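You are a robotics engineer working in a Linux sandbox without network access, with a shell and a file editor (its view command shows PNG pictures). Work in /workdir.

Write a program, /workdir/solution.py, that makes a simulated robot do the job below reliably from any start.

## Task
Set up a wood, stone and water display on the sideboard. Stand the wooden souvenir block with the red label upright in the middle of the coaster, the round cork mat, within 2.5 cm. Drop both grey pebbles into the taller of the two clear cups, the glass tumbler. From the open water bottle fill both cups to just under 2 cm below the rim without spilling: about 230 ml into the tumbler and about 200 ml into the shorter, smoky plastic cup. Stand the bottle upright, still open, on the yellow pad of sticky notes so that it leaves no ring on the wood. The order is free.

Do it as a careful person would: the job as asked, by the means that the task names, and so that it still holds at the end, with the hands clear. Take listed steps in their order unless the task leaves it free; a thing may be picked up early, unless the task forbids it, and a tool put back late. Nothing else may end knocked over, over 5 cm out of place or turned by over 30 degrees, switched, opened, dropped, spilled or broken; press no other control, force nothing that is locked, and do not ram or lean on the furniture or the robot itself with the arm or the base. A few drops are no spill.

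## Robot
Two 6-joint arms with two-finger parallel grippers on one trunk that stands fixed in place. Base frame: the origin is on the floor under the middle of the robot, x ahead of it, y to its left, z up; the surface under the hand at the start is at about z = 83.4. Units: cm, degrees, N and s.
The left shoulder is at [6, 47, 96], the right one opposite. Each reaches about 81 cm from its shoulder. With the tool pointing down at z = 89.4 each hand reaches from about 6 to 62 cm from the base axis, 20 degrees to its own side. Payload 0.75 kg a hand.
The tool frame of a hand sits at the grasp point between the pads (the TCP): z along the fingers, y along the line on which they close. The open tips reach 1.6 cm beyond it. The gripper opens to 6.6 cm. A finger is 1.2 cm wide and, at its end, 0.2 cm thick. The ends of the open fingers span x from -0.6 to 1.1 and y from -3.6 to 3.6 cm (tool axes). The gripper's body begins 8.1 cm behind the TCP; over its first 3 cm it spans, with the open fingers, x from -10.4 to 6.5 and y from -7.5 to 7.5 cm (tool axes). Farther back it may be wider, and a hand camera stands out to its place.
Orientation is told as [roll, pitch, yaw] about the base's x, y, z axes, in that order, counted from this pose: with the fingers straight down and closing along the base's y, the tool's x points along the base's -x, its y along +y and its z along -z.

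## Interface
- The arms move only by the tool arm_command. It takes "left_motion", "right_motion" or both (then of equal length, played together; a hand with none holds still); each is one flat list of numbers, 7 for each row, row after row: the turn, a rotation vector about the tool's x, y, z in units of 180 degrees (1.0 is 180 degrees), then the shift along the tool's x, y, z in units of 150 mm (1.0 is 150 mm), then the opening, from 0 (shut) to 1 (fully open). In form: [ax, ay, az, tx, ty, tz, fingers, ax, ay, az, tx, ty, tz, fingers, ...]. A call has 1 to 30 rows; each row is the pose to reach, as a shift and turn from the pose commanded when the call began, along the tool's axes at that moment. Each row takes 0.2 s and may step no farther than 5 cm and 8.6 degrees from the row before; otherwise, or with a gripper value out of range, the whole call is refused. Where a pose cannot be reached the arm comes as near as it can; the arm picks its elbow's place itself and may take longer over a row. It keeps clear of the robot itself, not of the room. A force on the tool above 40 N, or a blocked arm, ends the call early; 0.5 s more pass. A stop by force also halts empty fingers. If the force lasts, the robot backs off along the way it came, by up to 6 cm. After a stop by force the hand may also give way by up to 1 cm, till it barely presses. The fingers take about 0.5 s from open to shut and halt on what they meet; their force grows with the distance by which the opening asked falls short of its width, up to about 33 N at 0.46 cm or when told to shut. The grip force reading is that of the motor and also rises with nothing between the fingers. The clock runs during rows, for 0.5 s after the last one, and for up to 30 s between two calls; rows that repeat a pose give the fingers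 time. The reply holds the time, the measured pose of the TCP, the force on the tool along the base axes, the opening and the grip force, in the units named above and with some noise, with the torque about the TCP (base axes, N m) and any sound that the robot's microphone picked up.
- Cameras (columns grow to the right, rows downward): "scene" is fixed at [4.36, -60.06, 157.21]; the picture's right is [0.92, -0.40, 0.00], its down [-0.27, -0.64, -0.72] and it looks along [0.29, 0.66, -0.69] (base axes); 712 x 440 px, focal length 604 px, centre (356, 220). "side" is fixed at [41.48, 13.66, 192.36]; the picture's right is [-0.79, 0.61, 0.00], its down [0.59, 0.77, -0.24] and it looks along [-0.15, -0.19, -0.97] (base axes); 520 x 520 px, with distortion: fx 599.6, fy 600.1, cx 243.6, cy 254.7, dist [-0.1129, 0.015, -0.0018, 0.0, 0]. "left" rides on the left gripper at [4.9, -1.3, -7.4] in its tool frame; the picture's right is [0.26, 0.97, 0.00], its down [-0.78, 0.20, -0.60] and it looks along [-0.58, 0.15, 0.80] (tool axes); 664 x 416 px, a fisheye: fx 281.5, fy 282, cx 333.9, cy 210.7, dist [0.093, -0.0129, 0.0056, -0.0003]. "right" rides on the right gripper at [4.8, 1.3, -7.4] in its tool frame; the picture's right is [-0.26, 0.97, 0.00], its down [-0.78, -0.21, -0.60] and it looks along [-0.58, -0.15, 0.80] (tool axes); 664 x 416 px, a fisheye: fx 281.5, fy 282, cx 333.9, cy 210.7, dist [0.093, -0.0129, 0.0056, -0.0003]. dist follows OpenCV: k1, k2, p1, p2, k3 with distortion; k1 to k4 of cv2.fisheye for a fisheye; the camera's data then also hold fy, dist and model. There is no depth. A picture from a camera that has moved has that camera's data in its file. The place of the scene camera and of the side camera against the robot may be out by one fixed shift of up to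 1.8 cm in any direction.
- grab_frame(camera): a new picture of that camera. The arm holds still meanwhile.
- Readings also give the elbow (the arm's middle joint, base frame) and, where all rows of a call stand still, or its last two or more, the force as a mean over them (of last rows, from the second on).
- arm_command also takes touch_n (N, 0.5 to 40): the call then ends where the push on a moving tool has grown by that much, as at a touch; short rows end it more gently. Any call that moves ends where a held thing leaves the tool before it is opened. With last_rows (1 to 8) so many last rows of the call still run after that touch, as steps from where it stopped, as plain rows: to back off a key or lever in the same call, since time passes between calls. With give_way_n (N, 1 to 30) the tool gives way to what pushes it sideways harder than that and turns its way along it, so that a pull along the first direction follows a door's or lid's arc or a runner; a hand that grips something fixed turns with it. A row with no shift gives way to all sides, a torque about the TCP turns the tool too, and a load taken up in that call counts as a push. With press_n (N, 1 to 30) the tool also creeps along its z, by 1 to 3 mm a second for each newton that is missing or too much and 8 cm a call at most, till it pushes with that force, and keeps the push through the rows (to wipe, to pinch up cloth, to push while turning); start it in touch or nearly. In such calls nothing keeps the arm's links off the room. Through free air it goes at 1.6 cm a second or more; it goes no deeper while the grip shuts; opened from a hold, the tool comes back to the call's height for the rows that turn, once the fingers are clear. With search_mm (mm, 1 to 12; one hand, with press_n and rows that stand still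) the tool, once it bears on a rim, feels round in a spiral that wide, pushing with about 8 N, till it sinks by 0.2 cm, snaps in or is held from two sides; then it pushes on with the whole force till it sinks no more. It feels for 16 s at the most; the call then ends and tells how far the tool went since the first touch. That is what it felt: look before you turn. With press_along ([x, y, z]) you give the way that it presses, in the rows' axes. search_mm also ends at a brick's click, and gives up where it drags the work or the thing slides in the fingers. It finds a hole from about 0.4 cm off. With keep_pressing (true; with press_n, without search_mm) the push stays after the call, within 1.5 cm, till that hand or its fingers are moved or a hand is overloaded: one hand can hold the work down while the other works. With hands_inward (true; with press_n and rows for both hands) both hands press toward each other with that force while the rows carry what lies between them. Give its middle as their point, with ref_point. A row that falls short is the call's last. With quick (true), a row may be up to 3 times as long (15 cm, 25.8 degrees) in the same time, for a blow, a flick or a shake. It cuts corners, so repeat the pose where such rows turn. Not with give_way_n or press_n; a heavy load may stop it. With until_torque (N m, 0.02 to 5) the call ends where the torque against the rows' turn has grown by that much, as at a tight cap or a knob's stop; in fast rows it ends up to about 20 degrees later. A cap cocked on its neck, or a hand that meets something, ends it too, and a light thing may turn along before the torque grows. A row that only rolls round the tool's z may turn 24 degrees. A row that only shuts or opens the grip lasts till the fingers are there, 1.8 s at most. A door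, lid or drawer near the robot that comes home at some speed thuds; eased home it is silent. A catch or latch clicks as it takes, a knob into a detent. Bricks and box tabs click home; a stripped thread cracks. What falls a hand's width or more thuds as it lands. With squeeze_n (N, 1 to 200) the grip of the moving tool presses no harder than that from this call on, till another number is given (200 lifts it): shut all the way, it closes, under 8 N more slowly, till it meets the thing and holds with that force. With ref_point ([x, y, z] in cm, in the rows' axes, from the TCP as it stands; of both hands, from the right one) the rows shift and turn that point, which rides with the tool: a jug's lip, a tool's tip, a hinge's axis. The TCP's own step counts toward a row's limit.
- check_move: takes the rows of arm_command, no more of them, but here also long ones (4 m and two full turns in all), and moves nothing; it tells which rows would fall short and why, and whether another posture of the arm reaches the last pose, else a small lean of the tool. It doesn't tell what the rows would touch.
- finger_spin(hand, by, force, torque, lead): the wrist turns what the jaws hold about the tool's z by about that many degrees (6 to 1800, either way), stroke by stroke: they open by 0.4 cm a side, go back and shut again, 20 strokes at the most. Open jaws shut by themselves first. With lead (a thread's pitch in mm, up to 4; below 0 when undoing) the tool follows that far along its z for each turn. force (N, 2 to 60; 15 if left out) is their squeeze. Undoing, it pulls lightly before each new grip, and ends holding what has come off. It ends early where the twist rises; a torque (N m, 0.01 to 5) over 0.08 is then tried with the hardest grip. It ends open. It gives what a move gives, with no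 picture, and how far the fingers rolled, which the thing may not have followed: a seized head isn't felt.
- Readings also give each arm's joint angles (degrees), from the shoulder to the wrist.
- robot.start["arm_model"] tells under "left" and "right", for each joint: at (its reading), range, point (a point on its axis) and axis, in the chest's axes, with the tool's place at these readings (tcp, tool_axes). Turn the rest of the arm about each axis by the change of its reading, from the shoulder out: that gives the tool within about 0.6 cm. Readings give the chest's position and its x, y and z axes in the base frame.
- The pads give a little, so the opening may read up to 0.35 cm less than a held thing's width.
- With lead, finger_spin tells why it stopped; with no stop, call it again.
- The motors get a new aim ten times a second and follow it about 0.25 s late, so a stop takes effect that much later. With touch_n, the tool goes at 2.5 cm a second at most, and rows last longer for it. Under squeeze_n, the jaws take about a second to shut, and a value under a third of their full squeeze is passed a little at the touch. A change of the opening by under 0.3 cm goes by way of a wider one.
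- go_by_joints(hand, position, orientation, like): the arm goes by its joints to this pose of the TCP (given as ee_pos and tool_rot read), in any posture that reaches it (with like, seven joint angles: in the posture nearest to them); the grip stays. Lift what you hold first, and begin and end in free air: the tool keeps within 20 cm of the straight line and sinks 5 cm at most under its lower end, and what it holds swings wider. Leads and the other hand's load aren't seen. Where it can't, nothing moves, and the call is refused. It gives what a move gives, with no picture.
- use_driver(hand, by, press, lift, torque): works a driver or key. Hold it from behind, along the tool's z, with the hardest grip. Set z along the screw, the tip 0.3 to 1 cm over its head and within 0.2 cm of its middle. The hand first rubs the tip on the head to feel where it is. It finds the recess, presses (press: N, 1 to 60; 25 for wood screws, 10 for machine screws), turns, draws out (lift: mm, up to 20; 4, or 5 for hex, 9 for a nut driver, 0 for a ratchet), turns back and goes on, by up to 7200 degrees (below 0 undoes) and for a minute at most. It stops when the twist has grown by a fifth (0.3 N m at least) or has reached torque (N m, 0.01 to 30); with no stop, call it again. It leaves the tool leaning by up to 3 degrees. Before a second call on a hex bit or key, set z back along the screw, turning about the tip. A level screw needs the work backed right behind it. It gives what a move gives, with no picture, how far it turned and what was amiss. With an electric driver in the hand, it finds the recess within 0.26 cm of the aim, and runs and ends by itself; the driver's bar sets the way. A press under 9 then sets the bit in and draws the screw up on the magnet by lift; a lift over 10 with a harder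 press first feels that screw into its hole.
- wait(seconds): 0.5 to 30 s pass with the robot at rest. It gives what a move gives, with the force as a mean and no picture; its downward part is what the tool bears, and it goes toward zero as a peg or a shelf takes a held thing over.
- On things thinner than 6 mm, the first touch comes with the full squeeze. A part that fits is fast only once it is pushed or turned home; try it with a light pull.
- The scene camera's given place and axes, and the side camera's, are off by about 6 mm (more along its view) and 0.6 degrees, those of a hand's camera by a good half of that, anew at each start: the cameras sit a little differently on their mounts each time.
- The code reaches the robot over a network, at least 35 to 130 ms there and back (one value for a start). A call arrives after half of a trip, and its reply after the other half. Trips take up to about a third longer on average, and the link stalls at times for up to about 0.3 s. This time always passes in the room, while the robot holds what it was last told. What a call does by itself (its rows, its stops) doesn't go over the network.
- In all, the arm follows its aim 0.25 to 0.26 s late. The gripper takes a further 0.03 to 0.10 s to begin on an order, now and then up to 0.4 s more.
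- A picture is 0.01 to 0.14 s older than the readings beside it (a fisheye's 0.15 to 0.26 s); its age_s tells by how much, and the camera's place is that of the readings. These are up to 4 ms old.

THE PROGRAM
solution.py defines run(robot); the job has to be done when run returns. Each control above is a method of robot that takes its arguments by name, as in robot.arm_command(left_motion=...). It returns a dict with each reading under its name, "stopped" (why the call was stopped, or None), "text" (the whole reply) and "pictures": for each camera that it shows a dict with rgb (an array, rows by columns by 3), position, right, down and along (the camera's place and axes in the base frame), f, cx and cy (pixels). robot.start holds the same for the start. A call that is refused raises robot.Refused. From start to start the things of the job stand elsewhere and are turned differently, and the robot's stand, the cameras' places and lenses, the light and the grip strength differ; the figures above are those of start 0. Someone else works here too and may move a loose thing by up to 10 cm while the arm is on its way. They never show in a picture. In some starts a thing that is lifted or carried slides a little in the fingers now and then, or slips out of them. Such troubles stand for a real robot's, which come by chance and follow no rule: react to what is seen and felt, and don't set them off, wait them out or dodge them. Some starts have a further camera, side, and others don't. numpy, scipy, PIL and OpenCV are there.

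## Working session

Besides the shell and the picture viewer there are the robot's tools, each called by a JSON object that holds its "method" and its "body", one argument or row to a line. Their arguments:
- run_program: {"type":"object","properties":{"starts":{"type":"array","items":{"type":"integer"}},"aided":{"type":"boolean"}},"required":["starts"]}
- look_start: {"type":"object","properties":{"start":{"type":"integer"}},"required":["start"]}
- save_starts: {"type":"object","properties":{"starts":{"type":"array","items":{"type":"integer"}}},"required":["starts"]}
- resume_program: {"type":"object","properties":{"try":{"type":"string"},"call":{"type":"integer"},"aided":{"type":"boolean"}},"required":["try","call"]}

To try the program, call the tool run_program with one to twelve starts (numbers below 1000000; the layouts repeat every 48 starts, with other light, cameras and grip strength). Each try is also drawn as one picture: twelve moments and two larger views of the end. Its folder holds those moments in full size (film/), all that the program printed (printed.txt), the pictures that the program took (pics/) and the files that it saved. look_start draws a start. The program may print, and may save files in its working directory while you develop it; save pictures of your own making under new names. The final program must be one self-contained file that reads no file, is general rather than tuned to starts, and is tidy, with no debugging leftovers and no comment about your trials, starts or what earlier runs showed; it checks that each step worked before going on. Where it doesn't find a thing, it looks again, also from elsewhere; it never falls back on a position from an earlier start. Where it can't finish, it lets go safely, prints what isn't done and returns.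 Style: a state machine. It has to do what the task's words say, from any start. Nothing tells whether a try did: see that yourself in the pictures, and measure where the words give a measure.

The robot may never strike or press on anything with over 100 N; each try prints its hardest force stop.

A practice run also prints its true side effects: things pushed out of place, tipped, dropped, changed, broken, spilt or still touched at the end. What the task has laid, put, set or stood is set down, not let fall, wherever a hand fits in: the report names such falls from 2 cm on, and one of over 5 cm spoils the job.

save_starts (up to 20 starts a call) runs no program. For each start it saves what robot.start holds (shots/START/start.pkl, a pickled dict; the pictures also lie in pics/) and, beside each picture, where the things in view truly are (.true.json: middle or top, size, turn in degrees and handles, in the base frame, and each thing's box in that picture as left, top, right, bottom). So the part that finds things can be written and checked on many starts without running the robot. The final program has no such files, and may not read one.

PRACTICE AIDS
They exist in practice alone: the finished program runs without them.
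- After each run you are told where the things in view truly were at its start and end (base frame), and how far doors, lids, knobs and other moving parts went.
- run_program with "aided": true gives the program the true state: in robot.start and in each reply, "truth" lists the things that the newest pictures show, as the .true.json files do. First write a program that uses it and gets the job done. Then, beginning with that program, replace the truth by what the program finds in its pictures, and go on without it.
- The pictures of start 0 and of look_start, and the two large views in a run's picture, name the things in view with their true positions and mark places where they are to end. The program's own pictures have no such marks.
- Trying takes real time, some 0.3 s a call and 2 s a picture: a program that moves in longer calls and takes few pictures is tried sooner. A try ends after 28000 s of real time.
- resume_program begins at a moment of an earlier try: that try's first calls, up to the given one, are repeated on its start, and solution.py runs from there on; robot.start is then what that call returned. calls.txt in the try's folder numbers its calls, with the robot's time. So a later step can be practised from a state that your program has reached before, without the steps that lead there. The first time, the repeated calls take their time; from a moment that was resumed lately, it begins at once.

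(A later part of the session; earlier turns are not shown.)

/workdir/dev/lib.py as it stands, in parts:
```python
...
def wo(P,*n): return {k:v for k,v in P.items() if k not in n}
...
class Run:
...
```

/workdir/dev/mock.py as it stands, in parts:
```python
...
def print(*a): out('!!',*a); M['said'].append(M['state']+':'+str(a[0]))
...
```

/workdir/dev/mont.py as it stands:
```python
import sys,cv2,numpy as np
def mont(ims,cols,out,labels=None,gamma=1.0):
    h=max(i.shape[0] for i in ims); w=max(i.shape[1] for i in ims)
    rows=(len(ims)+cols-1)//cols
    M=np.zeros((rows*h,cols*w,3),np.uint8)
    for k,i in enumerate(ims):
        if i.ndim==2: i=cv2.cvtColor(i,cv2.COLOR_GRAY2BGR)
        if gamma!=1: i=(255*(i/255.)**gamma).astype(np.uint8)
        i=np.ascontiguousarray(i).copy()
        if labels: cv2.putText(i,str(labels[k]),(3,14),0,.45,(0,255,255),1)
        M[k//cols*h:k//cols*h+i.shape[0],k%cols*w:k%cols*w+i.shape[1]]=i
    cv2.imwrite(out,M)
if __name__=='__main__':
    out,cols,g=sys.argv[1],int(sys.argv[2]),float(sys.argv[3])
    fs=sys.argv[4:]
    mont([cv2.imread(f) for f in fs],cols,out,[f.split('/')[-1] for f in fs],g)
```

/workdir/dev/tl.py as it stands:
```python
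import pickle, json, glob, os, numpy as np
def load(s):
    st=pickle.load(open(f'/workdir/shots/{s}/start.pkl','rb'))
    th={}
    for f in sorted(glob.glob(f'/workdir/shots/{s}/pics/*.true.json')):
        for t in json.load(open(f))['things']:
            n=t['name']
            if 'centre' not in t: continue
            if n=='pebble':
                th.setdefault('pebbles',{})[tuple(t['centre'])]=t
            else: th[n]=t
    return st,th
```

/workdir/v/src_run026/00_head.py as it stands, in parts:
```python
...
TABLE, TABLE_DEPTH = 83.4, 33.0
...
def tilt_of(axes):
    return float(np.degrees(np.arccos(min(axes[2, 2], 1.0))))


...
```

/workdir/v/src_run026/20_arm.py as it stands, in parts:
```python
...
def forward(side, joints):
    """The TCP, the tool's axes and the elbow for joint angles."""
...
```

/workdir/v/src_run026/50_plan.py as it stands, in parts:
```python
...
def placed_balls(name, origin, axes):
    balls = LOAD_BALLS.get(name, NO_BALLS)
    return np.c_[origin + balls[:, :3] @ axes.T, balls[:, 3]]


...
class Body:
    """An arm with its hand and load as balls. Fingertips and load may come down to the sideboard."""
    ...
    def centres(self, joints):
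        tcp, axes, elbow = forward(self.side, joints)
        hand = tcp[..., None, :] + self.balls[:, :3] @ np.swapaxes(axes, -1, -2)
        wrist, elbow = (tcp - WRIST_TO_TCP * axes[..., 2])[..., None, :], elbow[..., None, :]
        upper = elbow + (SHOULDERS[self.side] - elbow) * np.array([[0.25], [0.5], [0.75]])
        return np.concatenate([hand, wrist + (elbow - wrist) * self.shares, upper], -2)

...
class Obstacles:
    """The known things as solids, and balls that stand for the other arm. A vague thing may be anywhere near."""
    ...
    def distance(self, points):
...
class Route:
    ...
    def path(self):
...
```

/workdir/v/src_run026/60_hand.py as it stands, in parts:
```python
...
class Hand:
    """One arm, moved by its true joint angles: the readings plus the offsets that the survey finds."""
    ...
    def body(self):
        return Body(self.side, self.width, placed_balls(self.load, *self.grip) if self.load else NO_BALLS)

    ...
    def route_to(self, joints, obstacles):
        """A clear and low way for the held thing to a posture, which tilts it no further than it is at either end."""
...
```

```bash
cd /workdir && cat > /tmp/t.py <<'E'
exec(open('/workdir/dev/lib.py').read())
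R=Run('026_start164')
for i,r in enumerate(R.recs[26:],26):
    t=[t for t in r['truth'] or [] if t['name']=='sticky notes']
    if t: print(i,r['call'],r['state'],t[0]['centre'],t[0]['yaw'],end=' | ')
print()
P=R.recs[58]['places']; grip=R.recs[58]['loads']['right'][1]; body=Body('right',6.0,placed_balls('bottle',*grip))
for m in R.log['moves']:
    if m['side']=='right' and 250<m['call']<305 and m['call']%3==0 or m['side']=='right' and 296<m['call']<305:
        q=m['readings']+m['offsets']; d=Obstacles({'pad':P['pad']}).distance(body.centres(q))-body.radii
        print(m['call'],forward('right',q)[0].round(1),'gap to pad %.1f ball %d'%(d.min(),d.argmin()),m['force'].round(0))
E
python /tmp/t.py; grep -h "TRUTH MOVED" runs/026*/dev.txt | grep -v "pebble.*85\.[2-9]\]\|bottle\|souvenir" | cut -c1-130
```

```text
26 155 check_pebble [65.4, -26.3, 83.9] 82.0 | 27 159 pick_bottle [65.4, -26.3, 83.9] 82.0 | 28 162 pick_bottle [65.4, -26.3, 83.9] 82.0 | 29 166 pick_bottle [65.4, -26.3, 83.9] 82.0 | 30 180 aim_bottle [65.4, -26.3, 83.9] 82.0 | 31 183 aim_bottle [65.4, -26.3, 83.9] 82.0 | 32 188 aim_bottle [65.4, -26.3, 83.9] 82.0 | 33 190 aim_bottle [65.4, -26.3, 83.9] 82.0 | 34 204 pour [65.4, -26.3, 83.9] 82.0 | 35 208 pour [65.4, -26.3, 83.9] 82.0 | 36 212 pour [65.4, -26.3, 83.9] 82.0 | 37 217 pour [65.4, -26.3, 83.9] 82.0 | 38 220 pour [65.4, -26.3, 83.9] 82.0 | 39 223 pour [65.4, -26.3, 83.9] 82.0 | 40 229 check_level [65.4, -26.3, 83.9] 82.0 | 41 233 pour [65.4, -26.3, 83.9] 82.0 | 42 236 pour [65.4, -26.3, 83.9] 82.0 | 43 239 pour [65.4, -26.3, 83.9] 82.0 | 44 242 pour [65.4, -26.3, 83.9] 82.0 | 45 249 check_level [65.4, -26.3, 83.9] 82.0 | 46 251 aim_bottle [65.4, -26.3, 83.9] 82.0 | 47 254 aim_bottle [65.4, -26.3, 83.9] 82.0 | 48 258 aim_bottle [65.4, -26.3, 83.9]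 82.0 | 49 260 aim_bottle [65.4, -26.3, 83.9] 82.0 | 50 265 pour [65.4, -26.3, 83.9] 82.0 | 51 269 pour [65.4, -26.3, 83.9] 82.0 | 52 273 pour [65.4, -26.3, 83.9] 82.0 | 53 277 pour [65.4, -26.3, 83.9] 82.0 | 54 280 pour [65.4, -26.3, 83.9] 82.0 | 55 287 check_level [65.4, -26.3, 83.9] 82.0 | 56 291 pour [65.4, -26.3, 83.9] 82.0 | 57 294 pour [65.4, -26.3, 83.9] 82.0 | 58 297 pour [65.4, -26.3, 83.9] 82.0 | 59 304 check_level [65.4, -24.0, 83.9] 80.0 | 60 311 place_bottle [65.4, -24.0, 83.9] 79.0 | 61 313 place_bottle [65.4, -24.0, 83.9] 79.0 | 62 335 check_stand [65.4, -24.0, 83.9] 79.0 | 63 340 check_stand [65.4, -24.0, 83.9] 79.0 | 
255 [ 64.3 -18.5  95.1] gap to pad 1.8 ball 32 [-16. -11.   1.]
261 [ 64.9 -20.9  93.6] gap to pad 4.9 ball 5 [-13. -12.   0.]
264 [ 64.7 -20.8  94.5] gap to pad 5.5 ball 5 [-10.  -9.  -2.]
267 [ 64.7 -20.7  94.7] gap to pad 5.7 ball 5 [-10.  -9.  -3.]
270 [ 64.8 -20.8  95. ] gap to pad 5.8 ball 5 [-2. -3. -5.]
276 [ 64.8 -20.8  95.5] gap to pad 6.3 ball 5 [ 0. -2. -6.]
279 [ 64.8 -20.7  95.6] gap to pad 6.3 ball 5 [ 2.  2. -6.]
282 [ 64.8 -20.6  95.7] gap to pad 6.5 ball 5 [13. 10. -9.]
285 [ 64.6 -18.3  95.7] gap to pad 2.5 ball 32 [ 8.  7. -8.]
288 [ 64.7 -20.9  97.3] gap to pad 8.0 ball 5 [-11.  -9.   2.]
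298 [ 64.8 -20.6  96.3] gap to pad 7.0 ball 5 [-0. -1.  3.]
299 [ 64.8 -20.6  96.3] gap to pad 7.0 ball 5 [-1. -1.  2.]
300 [ 64.8 -20.6  96.3] gap to pad 7.0 ball 5 [2. 1. 3.]
301 [ 64.6 -20.9  93.8] gap to pad 5.0 ball 5 [4. 5. 0.]
302 [ 64.7 -18.7  93.6] gap to pad 0.6 ball 32 [-3. -1. -6.]
303 [ 64.7 -18.6  93.7] gap to pad 0.6 ball 32 [-1. -0. -6.]
304 376.3    TRUTH MOVED sticky notes [65.4, -26.3, 83.9] -> [65.4, -24.0, 83.9] tilt 0
134 201.9    TRUTH MOVED tumbler [30.0, -8.6, 88.0] -> [30.4, -8.8, 88.0] tilt 0
 88 144.9    TRUTH MOVED pebble2.0 [51.8, -30.4, 84.1] -> [46.4, -22.0, 84.1] tilt 0
```

```bash
cd /workdir && cat > dev/t80.py <<'E'
# pour trace: pose against goal, trim, and the lowest point of the bottle. t80.py RUN a b | t80.py RUNS (summary of the returns)
exec(open('/workdir/dev/lib.py').read())
def low(q,grip):
    p,a,_=forward('right',q); B=a@grip[1]; o=p+a@grip[0]; return o[2]-TABLE-3.0*np.sqrt(1-B[2,2]**2),tilt_of(B)
for d in sorted(glob.glob('runs/'+sys.argv[1])):
    if not os.path.exists(d+'/log.pkl'): continue
    log=pickle.load(open(d+'/log.pkl','rb')); o=''; M=[m for m in log['moves'] if m['side']=='right']
    for k,m in enumerate(M):
        if m['state'] not in('pour','check_level','aim_bottle'): continue
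        g=[r for r in log['views'] if r['call']<=m['call'] and r['loads']['right'][0]=='bottle']
        if not g: continue
        grip=g[-1]['loads']['right'][1]; q=m['readings']+m['offsets']; p=forward('right',q)[0]; goal=forward('right',m['target'])[0]; aim=forward('right',m['aim']+m['offsets'])[0]
        if len(sys.argv)>2:
            if int(sys.argv[2])<=m['call']<=int(sys.argv[3]): print(m['call'],m['rows'],'err',(p-goal).round(1),'trim',(aim-goal).round(1),'low %.1f tilt %.0f'%low(q,grip),m['force'].round(0))
        elif m['state']=='check_level': o+='  low %.1f (goal %.1f)'%(low(q,grip)[0],low(m['target'],grip)[0])
    print(d[5:],o)
E
python dev/t80.py 026_start164 276 304; python dev/t80.py '02[136]_*'
```

```text
276 1 err [ 0.  -0.1 -0.2] trim [0.  0.1 2.2] low 9.8 tilt 93 [ 0. -2. -6.]
278 1 err [ 0.   0.  -0.1] trim [-0.   0.1  2.3] low 10.0 tilt 94 [ 4.  2. -8.]
279 1 err [ 0.   0.  -0.1] trim [-0.   0.1  2.4] low 10.0 tilt 94 [ 2.  2. -6.]
281 1 err [0. 0. 0.] trim [-0.   0.1  2.4] low 9.9 tilt 93 [ 7.  6. -8.]
282 1 err [ 0.   0.1 -0.1] trim [-0.1  0.   2.4] low 10.0 tilt 93 [13. 10. -9.]
283 1 err [ 0.   0.1 -0.2] trim [-0.1 -0.   2.5] low 10.0 tilt 93 [14.  9. -9.]
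284 3 err [-0.   0.1  0.3] trim [-0.  -0.   2.5] low 6.0 tilt 79 [16. 14. -8.]
285 12 err [-0.1 -0.1 -0.3] trim [-0.1 -0.1  2.4] low 3.2 tilt 45 [ 8.  7. -8.]
286 2 err [-0.1 -0.1 -0.3] trim [-0.1 -0.1  2.4] low 3.2 tilt 45 [ 6.  4. -8.]
288 22 err [-0.  -0.2  2.1] trim [ 0.  -0.   2.5] low 10.9 tilt 89 [-11.  -9.   2.]
289 1 err [-0.1 -0.1  1.3] trim [0.  0.1 1.5] low 10.6 tilt 91 [-14. -12.   3.]
290 1 err [-0.  -0.   0.7] trim [0.1 0.1 0.8] low 10.8 tilt 93 [-15. -13.   2.]
292 1 err [ 0.1 -0.   0.3] trim [0.1 0.2 0.5] low 11.1 tilt 95 [-14. -13.   3.]
293 1 err [0.  0.1 0.3] trim [0.1 0.2 0.4] low 11.1 tilt 95 [-9. -8.  3.]
295 1 err [0.  0.1 0.3] trim [0.1 0.1 0.2] low 11.1 tilt 95 [-7. -8.  4.]
296 1 err [0.1 0.1 0.3] trim [0.  0.1 0.1] low 11.0 tilt 95 [4. 1. 4.]
298 1 err [0.  0.1 0.2] trim [-0.   0.1 -0. ] low 11.1 tilt 96 [-0. -1.  3.]
299 1 err [0.  0.1 0.1] trim [-0.   0.  -0.1] low 11.1 tilt 96 [-1. -1.  2.]
300 1 err [0.  0.  0.1] trim [-0.  -0.  -0.2] low 11.1 tilt 96 [2. 1. 3.]
301 3 err [-0.1 -0.  -0.3] trim [-0.1 -0.  -0.2] low 6.2 tilt 82 [4. 5. 0.]
302 13 err [-0.1 -0.5 -2.4] trim [-0.  -0.  -0.1] low 1.4 tilt 48 [-3. -1. -6.]
303 2 err [-0.  -0.4 -2.4] trim [-0.  -0.  -0.1] low 1.4 tilt 47 [-1. -0. -6.]
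026_start164 
021_start150   low 2.8 (goal 3.5)  low 2.7 (goal 3.5)  low 2.4 (goal 3.5)  low 2.2 (goal 3.5)
021_start151   low 3.1 (goal 3.5)  low 2.6 (goal 3.5)  low 3.3 (goal 3.5)  low 1.9 (goal 3.5)
021_start152   low 3.2 (goal 3.5)  low 2.8 (goal 3.5)  low 2.6 (goal 3.5)  low 2.1 (goal 3.5)
021_start153   low 3.0 (goal 3.5)  low 2.7 (goal 3.5)  low 2.5 (goal 3.5)  low 1.7 (goal 3.5)
021_start154   low 2.9 (goal 3.5)  low 3.0 (goal 3.5)  low 2.1 (goal 3.5)  low 2.1 (goal 3.5)
021_start155   low 2.6 (goal 3.5)  low 2.7 (goal 3.5)  low 2.9 (goal 3.5)  low 1.3 (goal 3.5)
021_start156   low 2.4 (goal 3.5)  low 2.4 (goal 3.5)  low 3.3 (goal 3.5)
021_start157   low 3.0 (goal 3.5)  low 3.0 (goal 3.5)  low 3.1 (goal 3.5)  low 2.5 (goal 3.5)
023_start152   low 3.0 (goal 3.5)  low 2.9 (goal 3.5)  low 2.6 (goal 3.5)  low 1.9 (goal 3.5)
023_start156   low 3.1 (goal 3.5)  low 3.0 (goal 3.5)  low 4.3 (goal 4.8)  low 4.2 (goal 4.8)
023_start157   low 3.1 (goal 3.5)  low 3.0 (goal 3.5)  low 2.4 (goal 3.5)  low 1.9 (goal 3.5)  low 2.7 (goal 3.5)
023_start158   low 3.0 (goal 3.5)  low 3.4 (goal 3.5)  low 2.2 (goal 3.5)  low 2.4 (goal 3.5)
023_start159   low 2.8 (goal 3.5)  low 3.0 (goal 3.5)  low 4.0 (goal 4.8)  low 3.4 (goal 4.8)
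023_start160   low 2.9 (goal 3.5)  low 2.7 (goal 3.5)  low 3.0 (goal 3.5)  low 1.8 (goal 3.5)
023_start161   low 2.9 (goal 3.5)  low 2.4 (goal 3.5)  low 4.3 (goal 4.8)  low 4.1 (goal 4.8)
023_start162   low 2.4 (goal 3.5)  low 1.7 (goal 3.5)  low 5.6 (goal 6.3)  low 5.4 (goal 6.3)
026_start163   low 3.1 (goal 3.5)  low 3.2 (goal 3.5)  low 2.5 (goal 3.5)  low 2.8 (goal 3.5)
026_start164   low 2.3 (goal 3.5)  low 2.2 (goal 3.5)  low 3.2 (goal 3.5)  low 1.4 (goal 3.5)
026_start165   low 2.9 (goal 3.5)  low 3.0 (goal 3.5)  low 2.4 (goal 3.5)  low 2.4 (goal 3.5)
026_start166   low 3.2 (goal 3.5)  low 3.3 (goal 3.5)  low 2.5 (goal 3.5)  low 2.4 (goal 3.5)
026_start167   low 3.0 (goal 3.5)  low 3.2 (goal 3.5)  low 2.2 (goal 3.5)  low 2.3 (goal 3.5)
026_start168   low 3.3 (goal 3.5)  low 2.9 (goal 3.5)  low 1.8 (goal 3.5)  low 1.8 (goal 3.5)
026_start169   low 2.8 (goal 3.5)  low 2.9 (goal 3.5)  low 3.4 (goal 4.8)  low 3.5 (goal 4.8)
026_start170   low 3.2 (goal 3.5)  low 3.3 (goal 3.5)  low 2.6 (goal 3.5)  low 2.3 (goal 3.5)
```

```bash
cd /workdir && grep -vE 'shift' runs/026_start165/dev.txt | sed -n '/pick_pebble pebble 1/,/== pick_bottle/p' | cut -c1-170; cat dev/t40.py
```

```text
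 72 116.2 == pick_pebble pebble 1
 72 116.2    choice grasp the pebble cost 0.4 [-60.  90.   0.] q [ 29.   8. 106.  -0.  66.  89.]
 77 130.4    spot pebble 1 v17 right range 16 scores [0.68 0.58 0.74 0.5  0.74] err [ 0.21 -0.39 -0.17] yaw -119 tilt 0.1
 81 134.2    spot pebble 1 v18 right range 13 scores [0.48 0.69 0.72 0.66 0.62] err [ 0.16 -0.44 -0.14] yaw -118 tilt 0.0
 89 141.5    touch_down right err [-0.05 -0.06 -0.02] 0.1deg F [-7. -5.  5.] w 4.57 above [-0.05 -0.06  0.15]
 93 146.9    grasp right err [-0.23 -0.12 -0.49] 0.9deg F [-7. -4.  1.] w 1.97
 94 148.5 == drop_pebble pebble 1
 94 148.5    choice reach into the tumbler cost 0.2 [150.  90. 180.] q [57. 19. 75.  0. 85. 87.]
 97 154.6    spot tumbler v19 right range 21 scores [0.41 0.27 0.6  0.32 0.34] err [ 0.31 -0.25 -0.12] yaw -0 tilt 0.3
102 159.6    spot tumbler v20 right range 19 scores [0.64 0.52 0.4  0.36 0.36] err [ 0.38 -0.41 -0.15] yaw -0 tilt 0.4
106 164.7    release right err [-0.03 -0.08 -0.14] 0.5deg F [-10. -15.  -2.] w 2.96
107 166.9 == check_pebble pebble 1
109 167.7    TRUTH MOVED pebble2.0 [30.2, -8.5, 94.2] -> [30.1, -8.7, 85.3] tilt 0
109 167.7    spot tumbler v21 right range 22 scores [0.64 0.45 0.43 0.27 0.59] err [ 0.36 -0.34 -0.22] yaw -0 tilt 0.2
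109 167.7    inside v21 1
109 167.7 == pick_pebble pebble 2
109 167.7    choice grasp the pebble cost 1.3 [112.5  80.    0. ] q [ 45.   0. 116.  11.  60. -73.]
113 176.8    spot pebble 2 v22 right range 17 scores [0.43 0.53 0.41 0.53 0.41] err [ 0.39 -0.56  0.13] yaw 119 tilt 0.0
117 180.6    spot pebble 2 v23 right range 13 scores [0.61 0.41 0.46 0.15 0.21] err [ 0.38 -0.7   0.18] yaw 116 tilt 0.1
126 188.9    touch_down right err [-0.06  0.08 -0.07] 0.2deg F [-4. -5. 10.] w 4.53 above [-0.06  0.08 -0.21]
130 194.2    grasp right err [-0.25 -0.14 -0.61] 0.9deg F [-4. -4.  1.] w 1.93
131 195.8 == drop_pebble pebble 2
131 195.8    choice reach into the tumbler cost 0.3 [135.  90.   0.] q [ 58.  19.  76.   0.  85. -77.]
134 201.9    TRUTH MOVED tumbler [30.0, -8.6, 88.0] -> [30.4, -8.8, 88.0] tilt 0
134 201.9    spot tumbler v24 right range 21 scores [0.48 0.52 0.63 0.6  0.23] err [ 0.08 -0.25 -0.23] yaw -0 tilt 0.3
141 208.6    spot tumbler v25 right range 19 scores [0.69 0.44 0.53 0.47 0.27] err [ 0.12 -0.36 -0.16] yaw -0 tilt 0.3
145 213.9    release right err [-0.   -0.01  0.09] 0.3deg F [3. 5. 5.] w 2.99
146 216.1 == check_pebble pebble 2
148 216.9    TRUTH MOVED pebble3.0 [30.2, -8.6, 94.3] -> [30.5, -9.6, 85.2] tilt 170
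148 216.9    TRUTH MOVED pebble2.0 [29.7, -8.2, 85.3] -> [28.8, -7.3, 85.3] tilt 0
148 216.9    spot tumbler v26 right range 22 scores [0.69 0.54 0.65 0.27 0.5 ] err [ 0.06 -0.27 -0.2 ] yaw -0 tilt 0.2
148 216.9    inside v26 2
148 216.9 == pick_bottle tumbler
import sys; sys.path.insert(0,'dev')
from lib import *
d=sys.argv[1]; a,b=int(sys.argv[2]),int(sys.argv[3])
log=pickle.load(open(f'runs/{d}/log.pkl','rb'))
for m in log['moves']:
    if a<=m['call']<=b:
        s=m['side']; p=forward(s,m['readings']+m['offsets'])[0]; g=forward(s,m['target'])[0]; am=forward(s,m['aim']+m['offsets'])[0]
        print(m['call'],'%.1f'%m['t'],s[0],m['state'],'pose',p.round(2),'goal',g.round(2),'aim',am.round(2),'F',m['force'].round(0),'w %.2f'%m['width'],'dq',np.degrees(m['readings']-m['aim']).round(1),m['rows'])
```

```bash
cd /workdir && python dev/t40.py 026_start165 116 136 | cut -c1-170; cat > /tmp/t.py <<'E'
exec(open('/workdir/dev/lib.py').read())
R=Run('026_start165'); r=R.recs[24]; P=wo(r['places'],'pebble 2','pebble 1')
M={m['call']:m for m in R.log['moves'] if m['side']=='right'}
h=Hand.__new__(Hand); h.side='right'; h.offsets=M[131]['offsets']; h.readings=M[131]['readings']; h.target=M[131]['target']; h.width=1.9; h.load='pebble 2'; h.grip=r['loads']['right'][1]
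ob=Obstacles(P)
for k in range(3):
    path=h.route_to(M[132]['target'],ob); g=Obstacles({'t':0,} and {'tumbler':P['tumbler']}).distance(h.body.centres(path))-h.body.radii
    print(g.min().round(1),np.unravel_index(g.argmin(),g.shape),forward('right',path[::12])[0].round(1).tolist())
print({k:v.round(1) for k,v in P.items()})
E
python /tmp/t.py
```

```text
116 180.6 r pick_pebble pose [ 28.14 -20.23  88.81] goal [ 28.05 -20.11  88.73] aim [ 27.58 -20.18  88.25] F [3. 2. 7.] w 4.54 dq [-0.6 -0.5 -0.6 -0.3  0.4 -0.5] 1
118 181.8 r pick_pebble pose [ 28.1  -20.27  88.76] goal [ 28.04 -20.25  88.78] aim [ 27.57 -20.32  88.3 ] F [4. 2. 4.] w 4.54 dq [-0.5 -0.3 -0.7 -0.3  0.3 -0.3] 1
119 183.2 r pick_pebble pose [ 27.88 -19.97  86.6 ] goal [ 27.87 -19.85  86.51] aim [ 27.38 -19.95  86.05] F [3. 1. 7.] w 4.54 dq [-0.6 -0.5 -0.6 -0.3  0.6 -0.2] 4
120 184.0 r pick_pebble pose [ 27.93 -19.83  86.37] goal [ 27.87 -19.85  86.11] aim [ 27.37 -19.92  85.63] F [3. 2. 7.] w 4.54 dq [-0.4 -0.9 -0.6 -0.5  0.3  0.1] 1
121 184.8 r pick_pebble pose [ 27.89 -19.88  85.81] goal [ 27.87 -19.85  85.86] aim [ 27.35 -19.93  85.3 ] F [4. 2. 7.] w 4.54 dq [-0.4 -0.5 -0.5 -0.6  0.1  0.2] 1
122 185.6 r pick_pebble pose [ 27.82 -19.78  85.47] goal [ 27.87 -19.85  85.46] aim [ 27.35 -19.92  84.92] F [4. 1. 6.] w 4.54 dq [-0.1 -0.7 -0.4 -0.6 -0.1  0.3] 1
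123 186.4 r pick_pebble pose [ 27.83 -19.82  85.16] goal [ 27.87 -19.85  85.06] aim [ 27.36 -19.95  84.52] F [ 0. -1. 11.] w 4.56 dq [-0.1 -0.8 -0.4 -0.7  0.   0.2] 1
124 187.2 r pick_pebble pose [ 27.87 -19.79  85.1 ] goal [ 27.87 -19.85  84.66] aim [ 27.37 -19.97  84.09] F [-5. -8. 16.] w 4.48 dq [-0.1 -1.3 -0.6 -0.9  0.5  0.6] 1
125 188.0 r pick_pebble pose [ 27.88 -19.75  85.11] goal [ 27.87 -19.85  84.41] aim [ 27.37 -19.99  83.72] F [-2. -5. 28.] w 4.38 dq [-0.  -1.9 -0.8 -1.   1.   0.9] 1
126 188.9 r pick_pebble pose [ 27.81 -19.78  85.11] goal [ 27.87 -19.85  85.17] aim [ 27.38 -19.98  84.47] F [-4. -5. 10.] w 4.53 dq [-0.  -0.9 -0.3 -0.6 -0.2  0.4] 1
127 189.7 r pick_pebble pose [ 27.76 -19.82  85.11] goal [ 27.87 -19.85  85.47] aim [ 27.38 -19.97  84.77] F [-4. -2.  3.] w 4.63 dq [-0.  -0.5 -0.2 -0.5 -0.6  0.2] 1
128 190.4 r pick_pebble pose [ 27.65 -19.91  85.13] goal [ 27.87 -19.85  85.77] aim [ 27.38 -19.96  85.07] F [-4. -2. -0.] w 4.61 dq [-0.  -0.1 -0.1 -0.5 -0.5  0.1] 1
129 193.2 r pick_pebble pose [ 27.61 -19.97  85.17] goal [ 27.87 -19.85  85.77] aim [ 27.38 -19.96  85.07] F [-4. -5. -0.] w 1.93 dq [-0.  -0.1 -0.2 -0.6 -0.1  0.6] 2
130 194.2 r pick_pebble pose [ 27.62 -19.99  85.16] goal [ 27.87 -19.85  85.77] aim [ 27.38 -19.96  85.07] F [-4. -4.  1.] w 1.93 dq [-0.  -0.1 -0.2 -0.7 -0.1  0.6] 2
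131 195.8 r pick_pebble pose [ 27.25 -20.32  87.5 ] goal [ 27.87 -19.85  89.27] aim [ 27.42 -19.9   88.55] F [ -2.  -1. -11.] w 1.93 dq [-0.1  1.4  0.5 -0.3 -0.3  0. ] 5
132 201.1 r drop_pebble pose [29.94 -8.6  97.02] goal [30.06 -8.7  99.8 ] aim [29.69 -8.55 98.85] F [-0. -2. -9.] w 1.93 dq [-0.1  2.1  0.3 -0.5 -0.4  0.5] 21
133 201.9 r drop_pebble pose [29.97 -8.56 97.12] goal [30.06 -8.7  99.8 ] aim [29.69 -8.55 98.85] F [ 1. -2. -9.] w 1.93 dq [-0.1  2.1  0.1 -0.5 -0.3  0.5] 1
135 204.2 r drop_pebble pose [29.97 -8.57 94.02] goal [30.16 -8.73 95.07] aim [29.73 -8.68 94.13] F [7. 9. 4.] w 1.93 dq [ 0.   0.6 -0.7 -0.5  0.2  0.1] 6
136 205.2 r drop_pebble pose [29.92 -8.7  93.77] goal [30.16 -8.73 95.07] aim [29.88 -8.81 94.96] F [12. 18.  1.] w 1.93 dq [ 0.2  1.7 -0.3 -0.5 -0.1  0.1] 2
2.1 (np.int64(74), np.int64(1)) [[27.9, -19.9, 89.3], [30.3, -19.1, 89.1], [32.7, -18.3, 88.9], [35.1, -17.1, 89.6], [37.5, -15.4, 91.1], [40.0, -13.7, 92.7], [36.0, -11.7, 95.5], [32.0, -9.7, 98.4]]
2.4 (np.int64(73), np.int64(1)) [[27.9, -19.9, 89.3], [30.3, -18.8, 88.3], [32.7, -17.8, 87.4], [35.0, -16.6, 88.3], [37.2, -15.2, 91.0], [39.4, -13.7, 93.7], [35.7, -11.7, 96.1], [31.9, -9.7, 98.6]]
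1.5 (np.int64(73), np.int64(1)) [[27.9, -19.9, 89.3], [31.0, -18.5, 89.2], [34.2, -17.1, 89.1], [36.4, -16.0, 89.6], [37.8, -15.2, 90.6], [39.2, -14.4, 91.7], [35.5, -12.1, 95.0], [31.9, -9.8, 98.2]]
{'wall': array([ 59.5, -25. ,   0. ]), 'coaster': array([34.8, 25.6,  0. ]), 'block': array([35.1, 26.5,  0.3]), 'trophy': array([50. ,  8.8,  0. ]), 'chest': array([51.1, 24.6,  0. ]), 'bottle': array([ 52.7, -28.7,   0. ]), 'tumbler': array([30.4, -9. , -0. ]), 'cup': array([56.3, -2. ,  0. ]), 'pad': array([ 49.3, -12.5,   0.2]), 'lid': array([ 47.5, -35.6,   0. ]), 'lamp': array([ 52. , -53.3,   0. ])}
```

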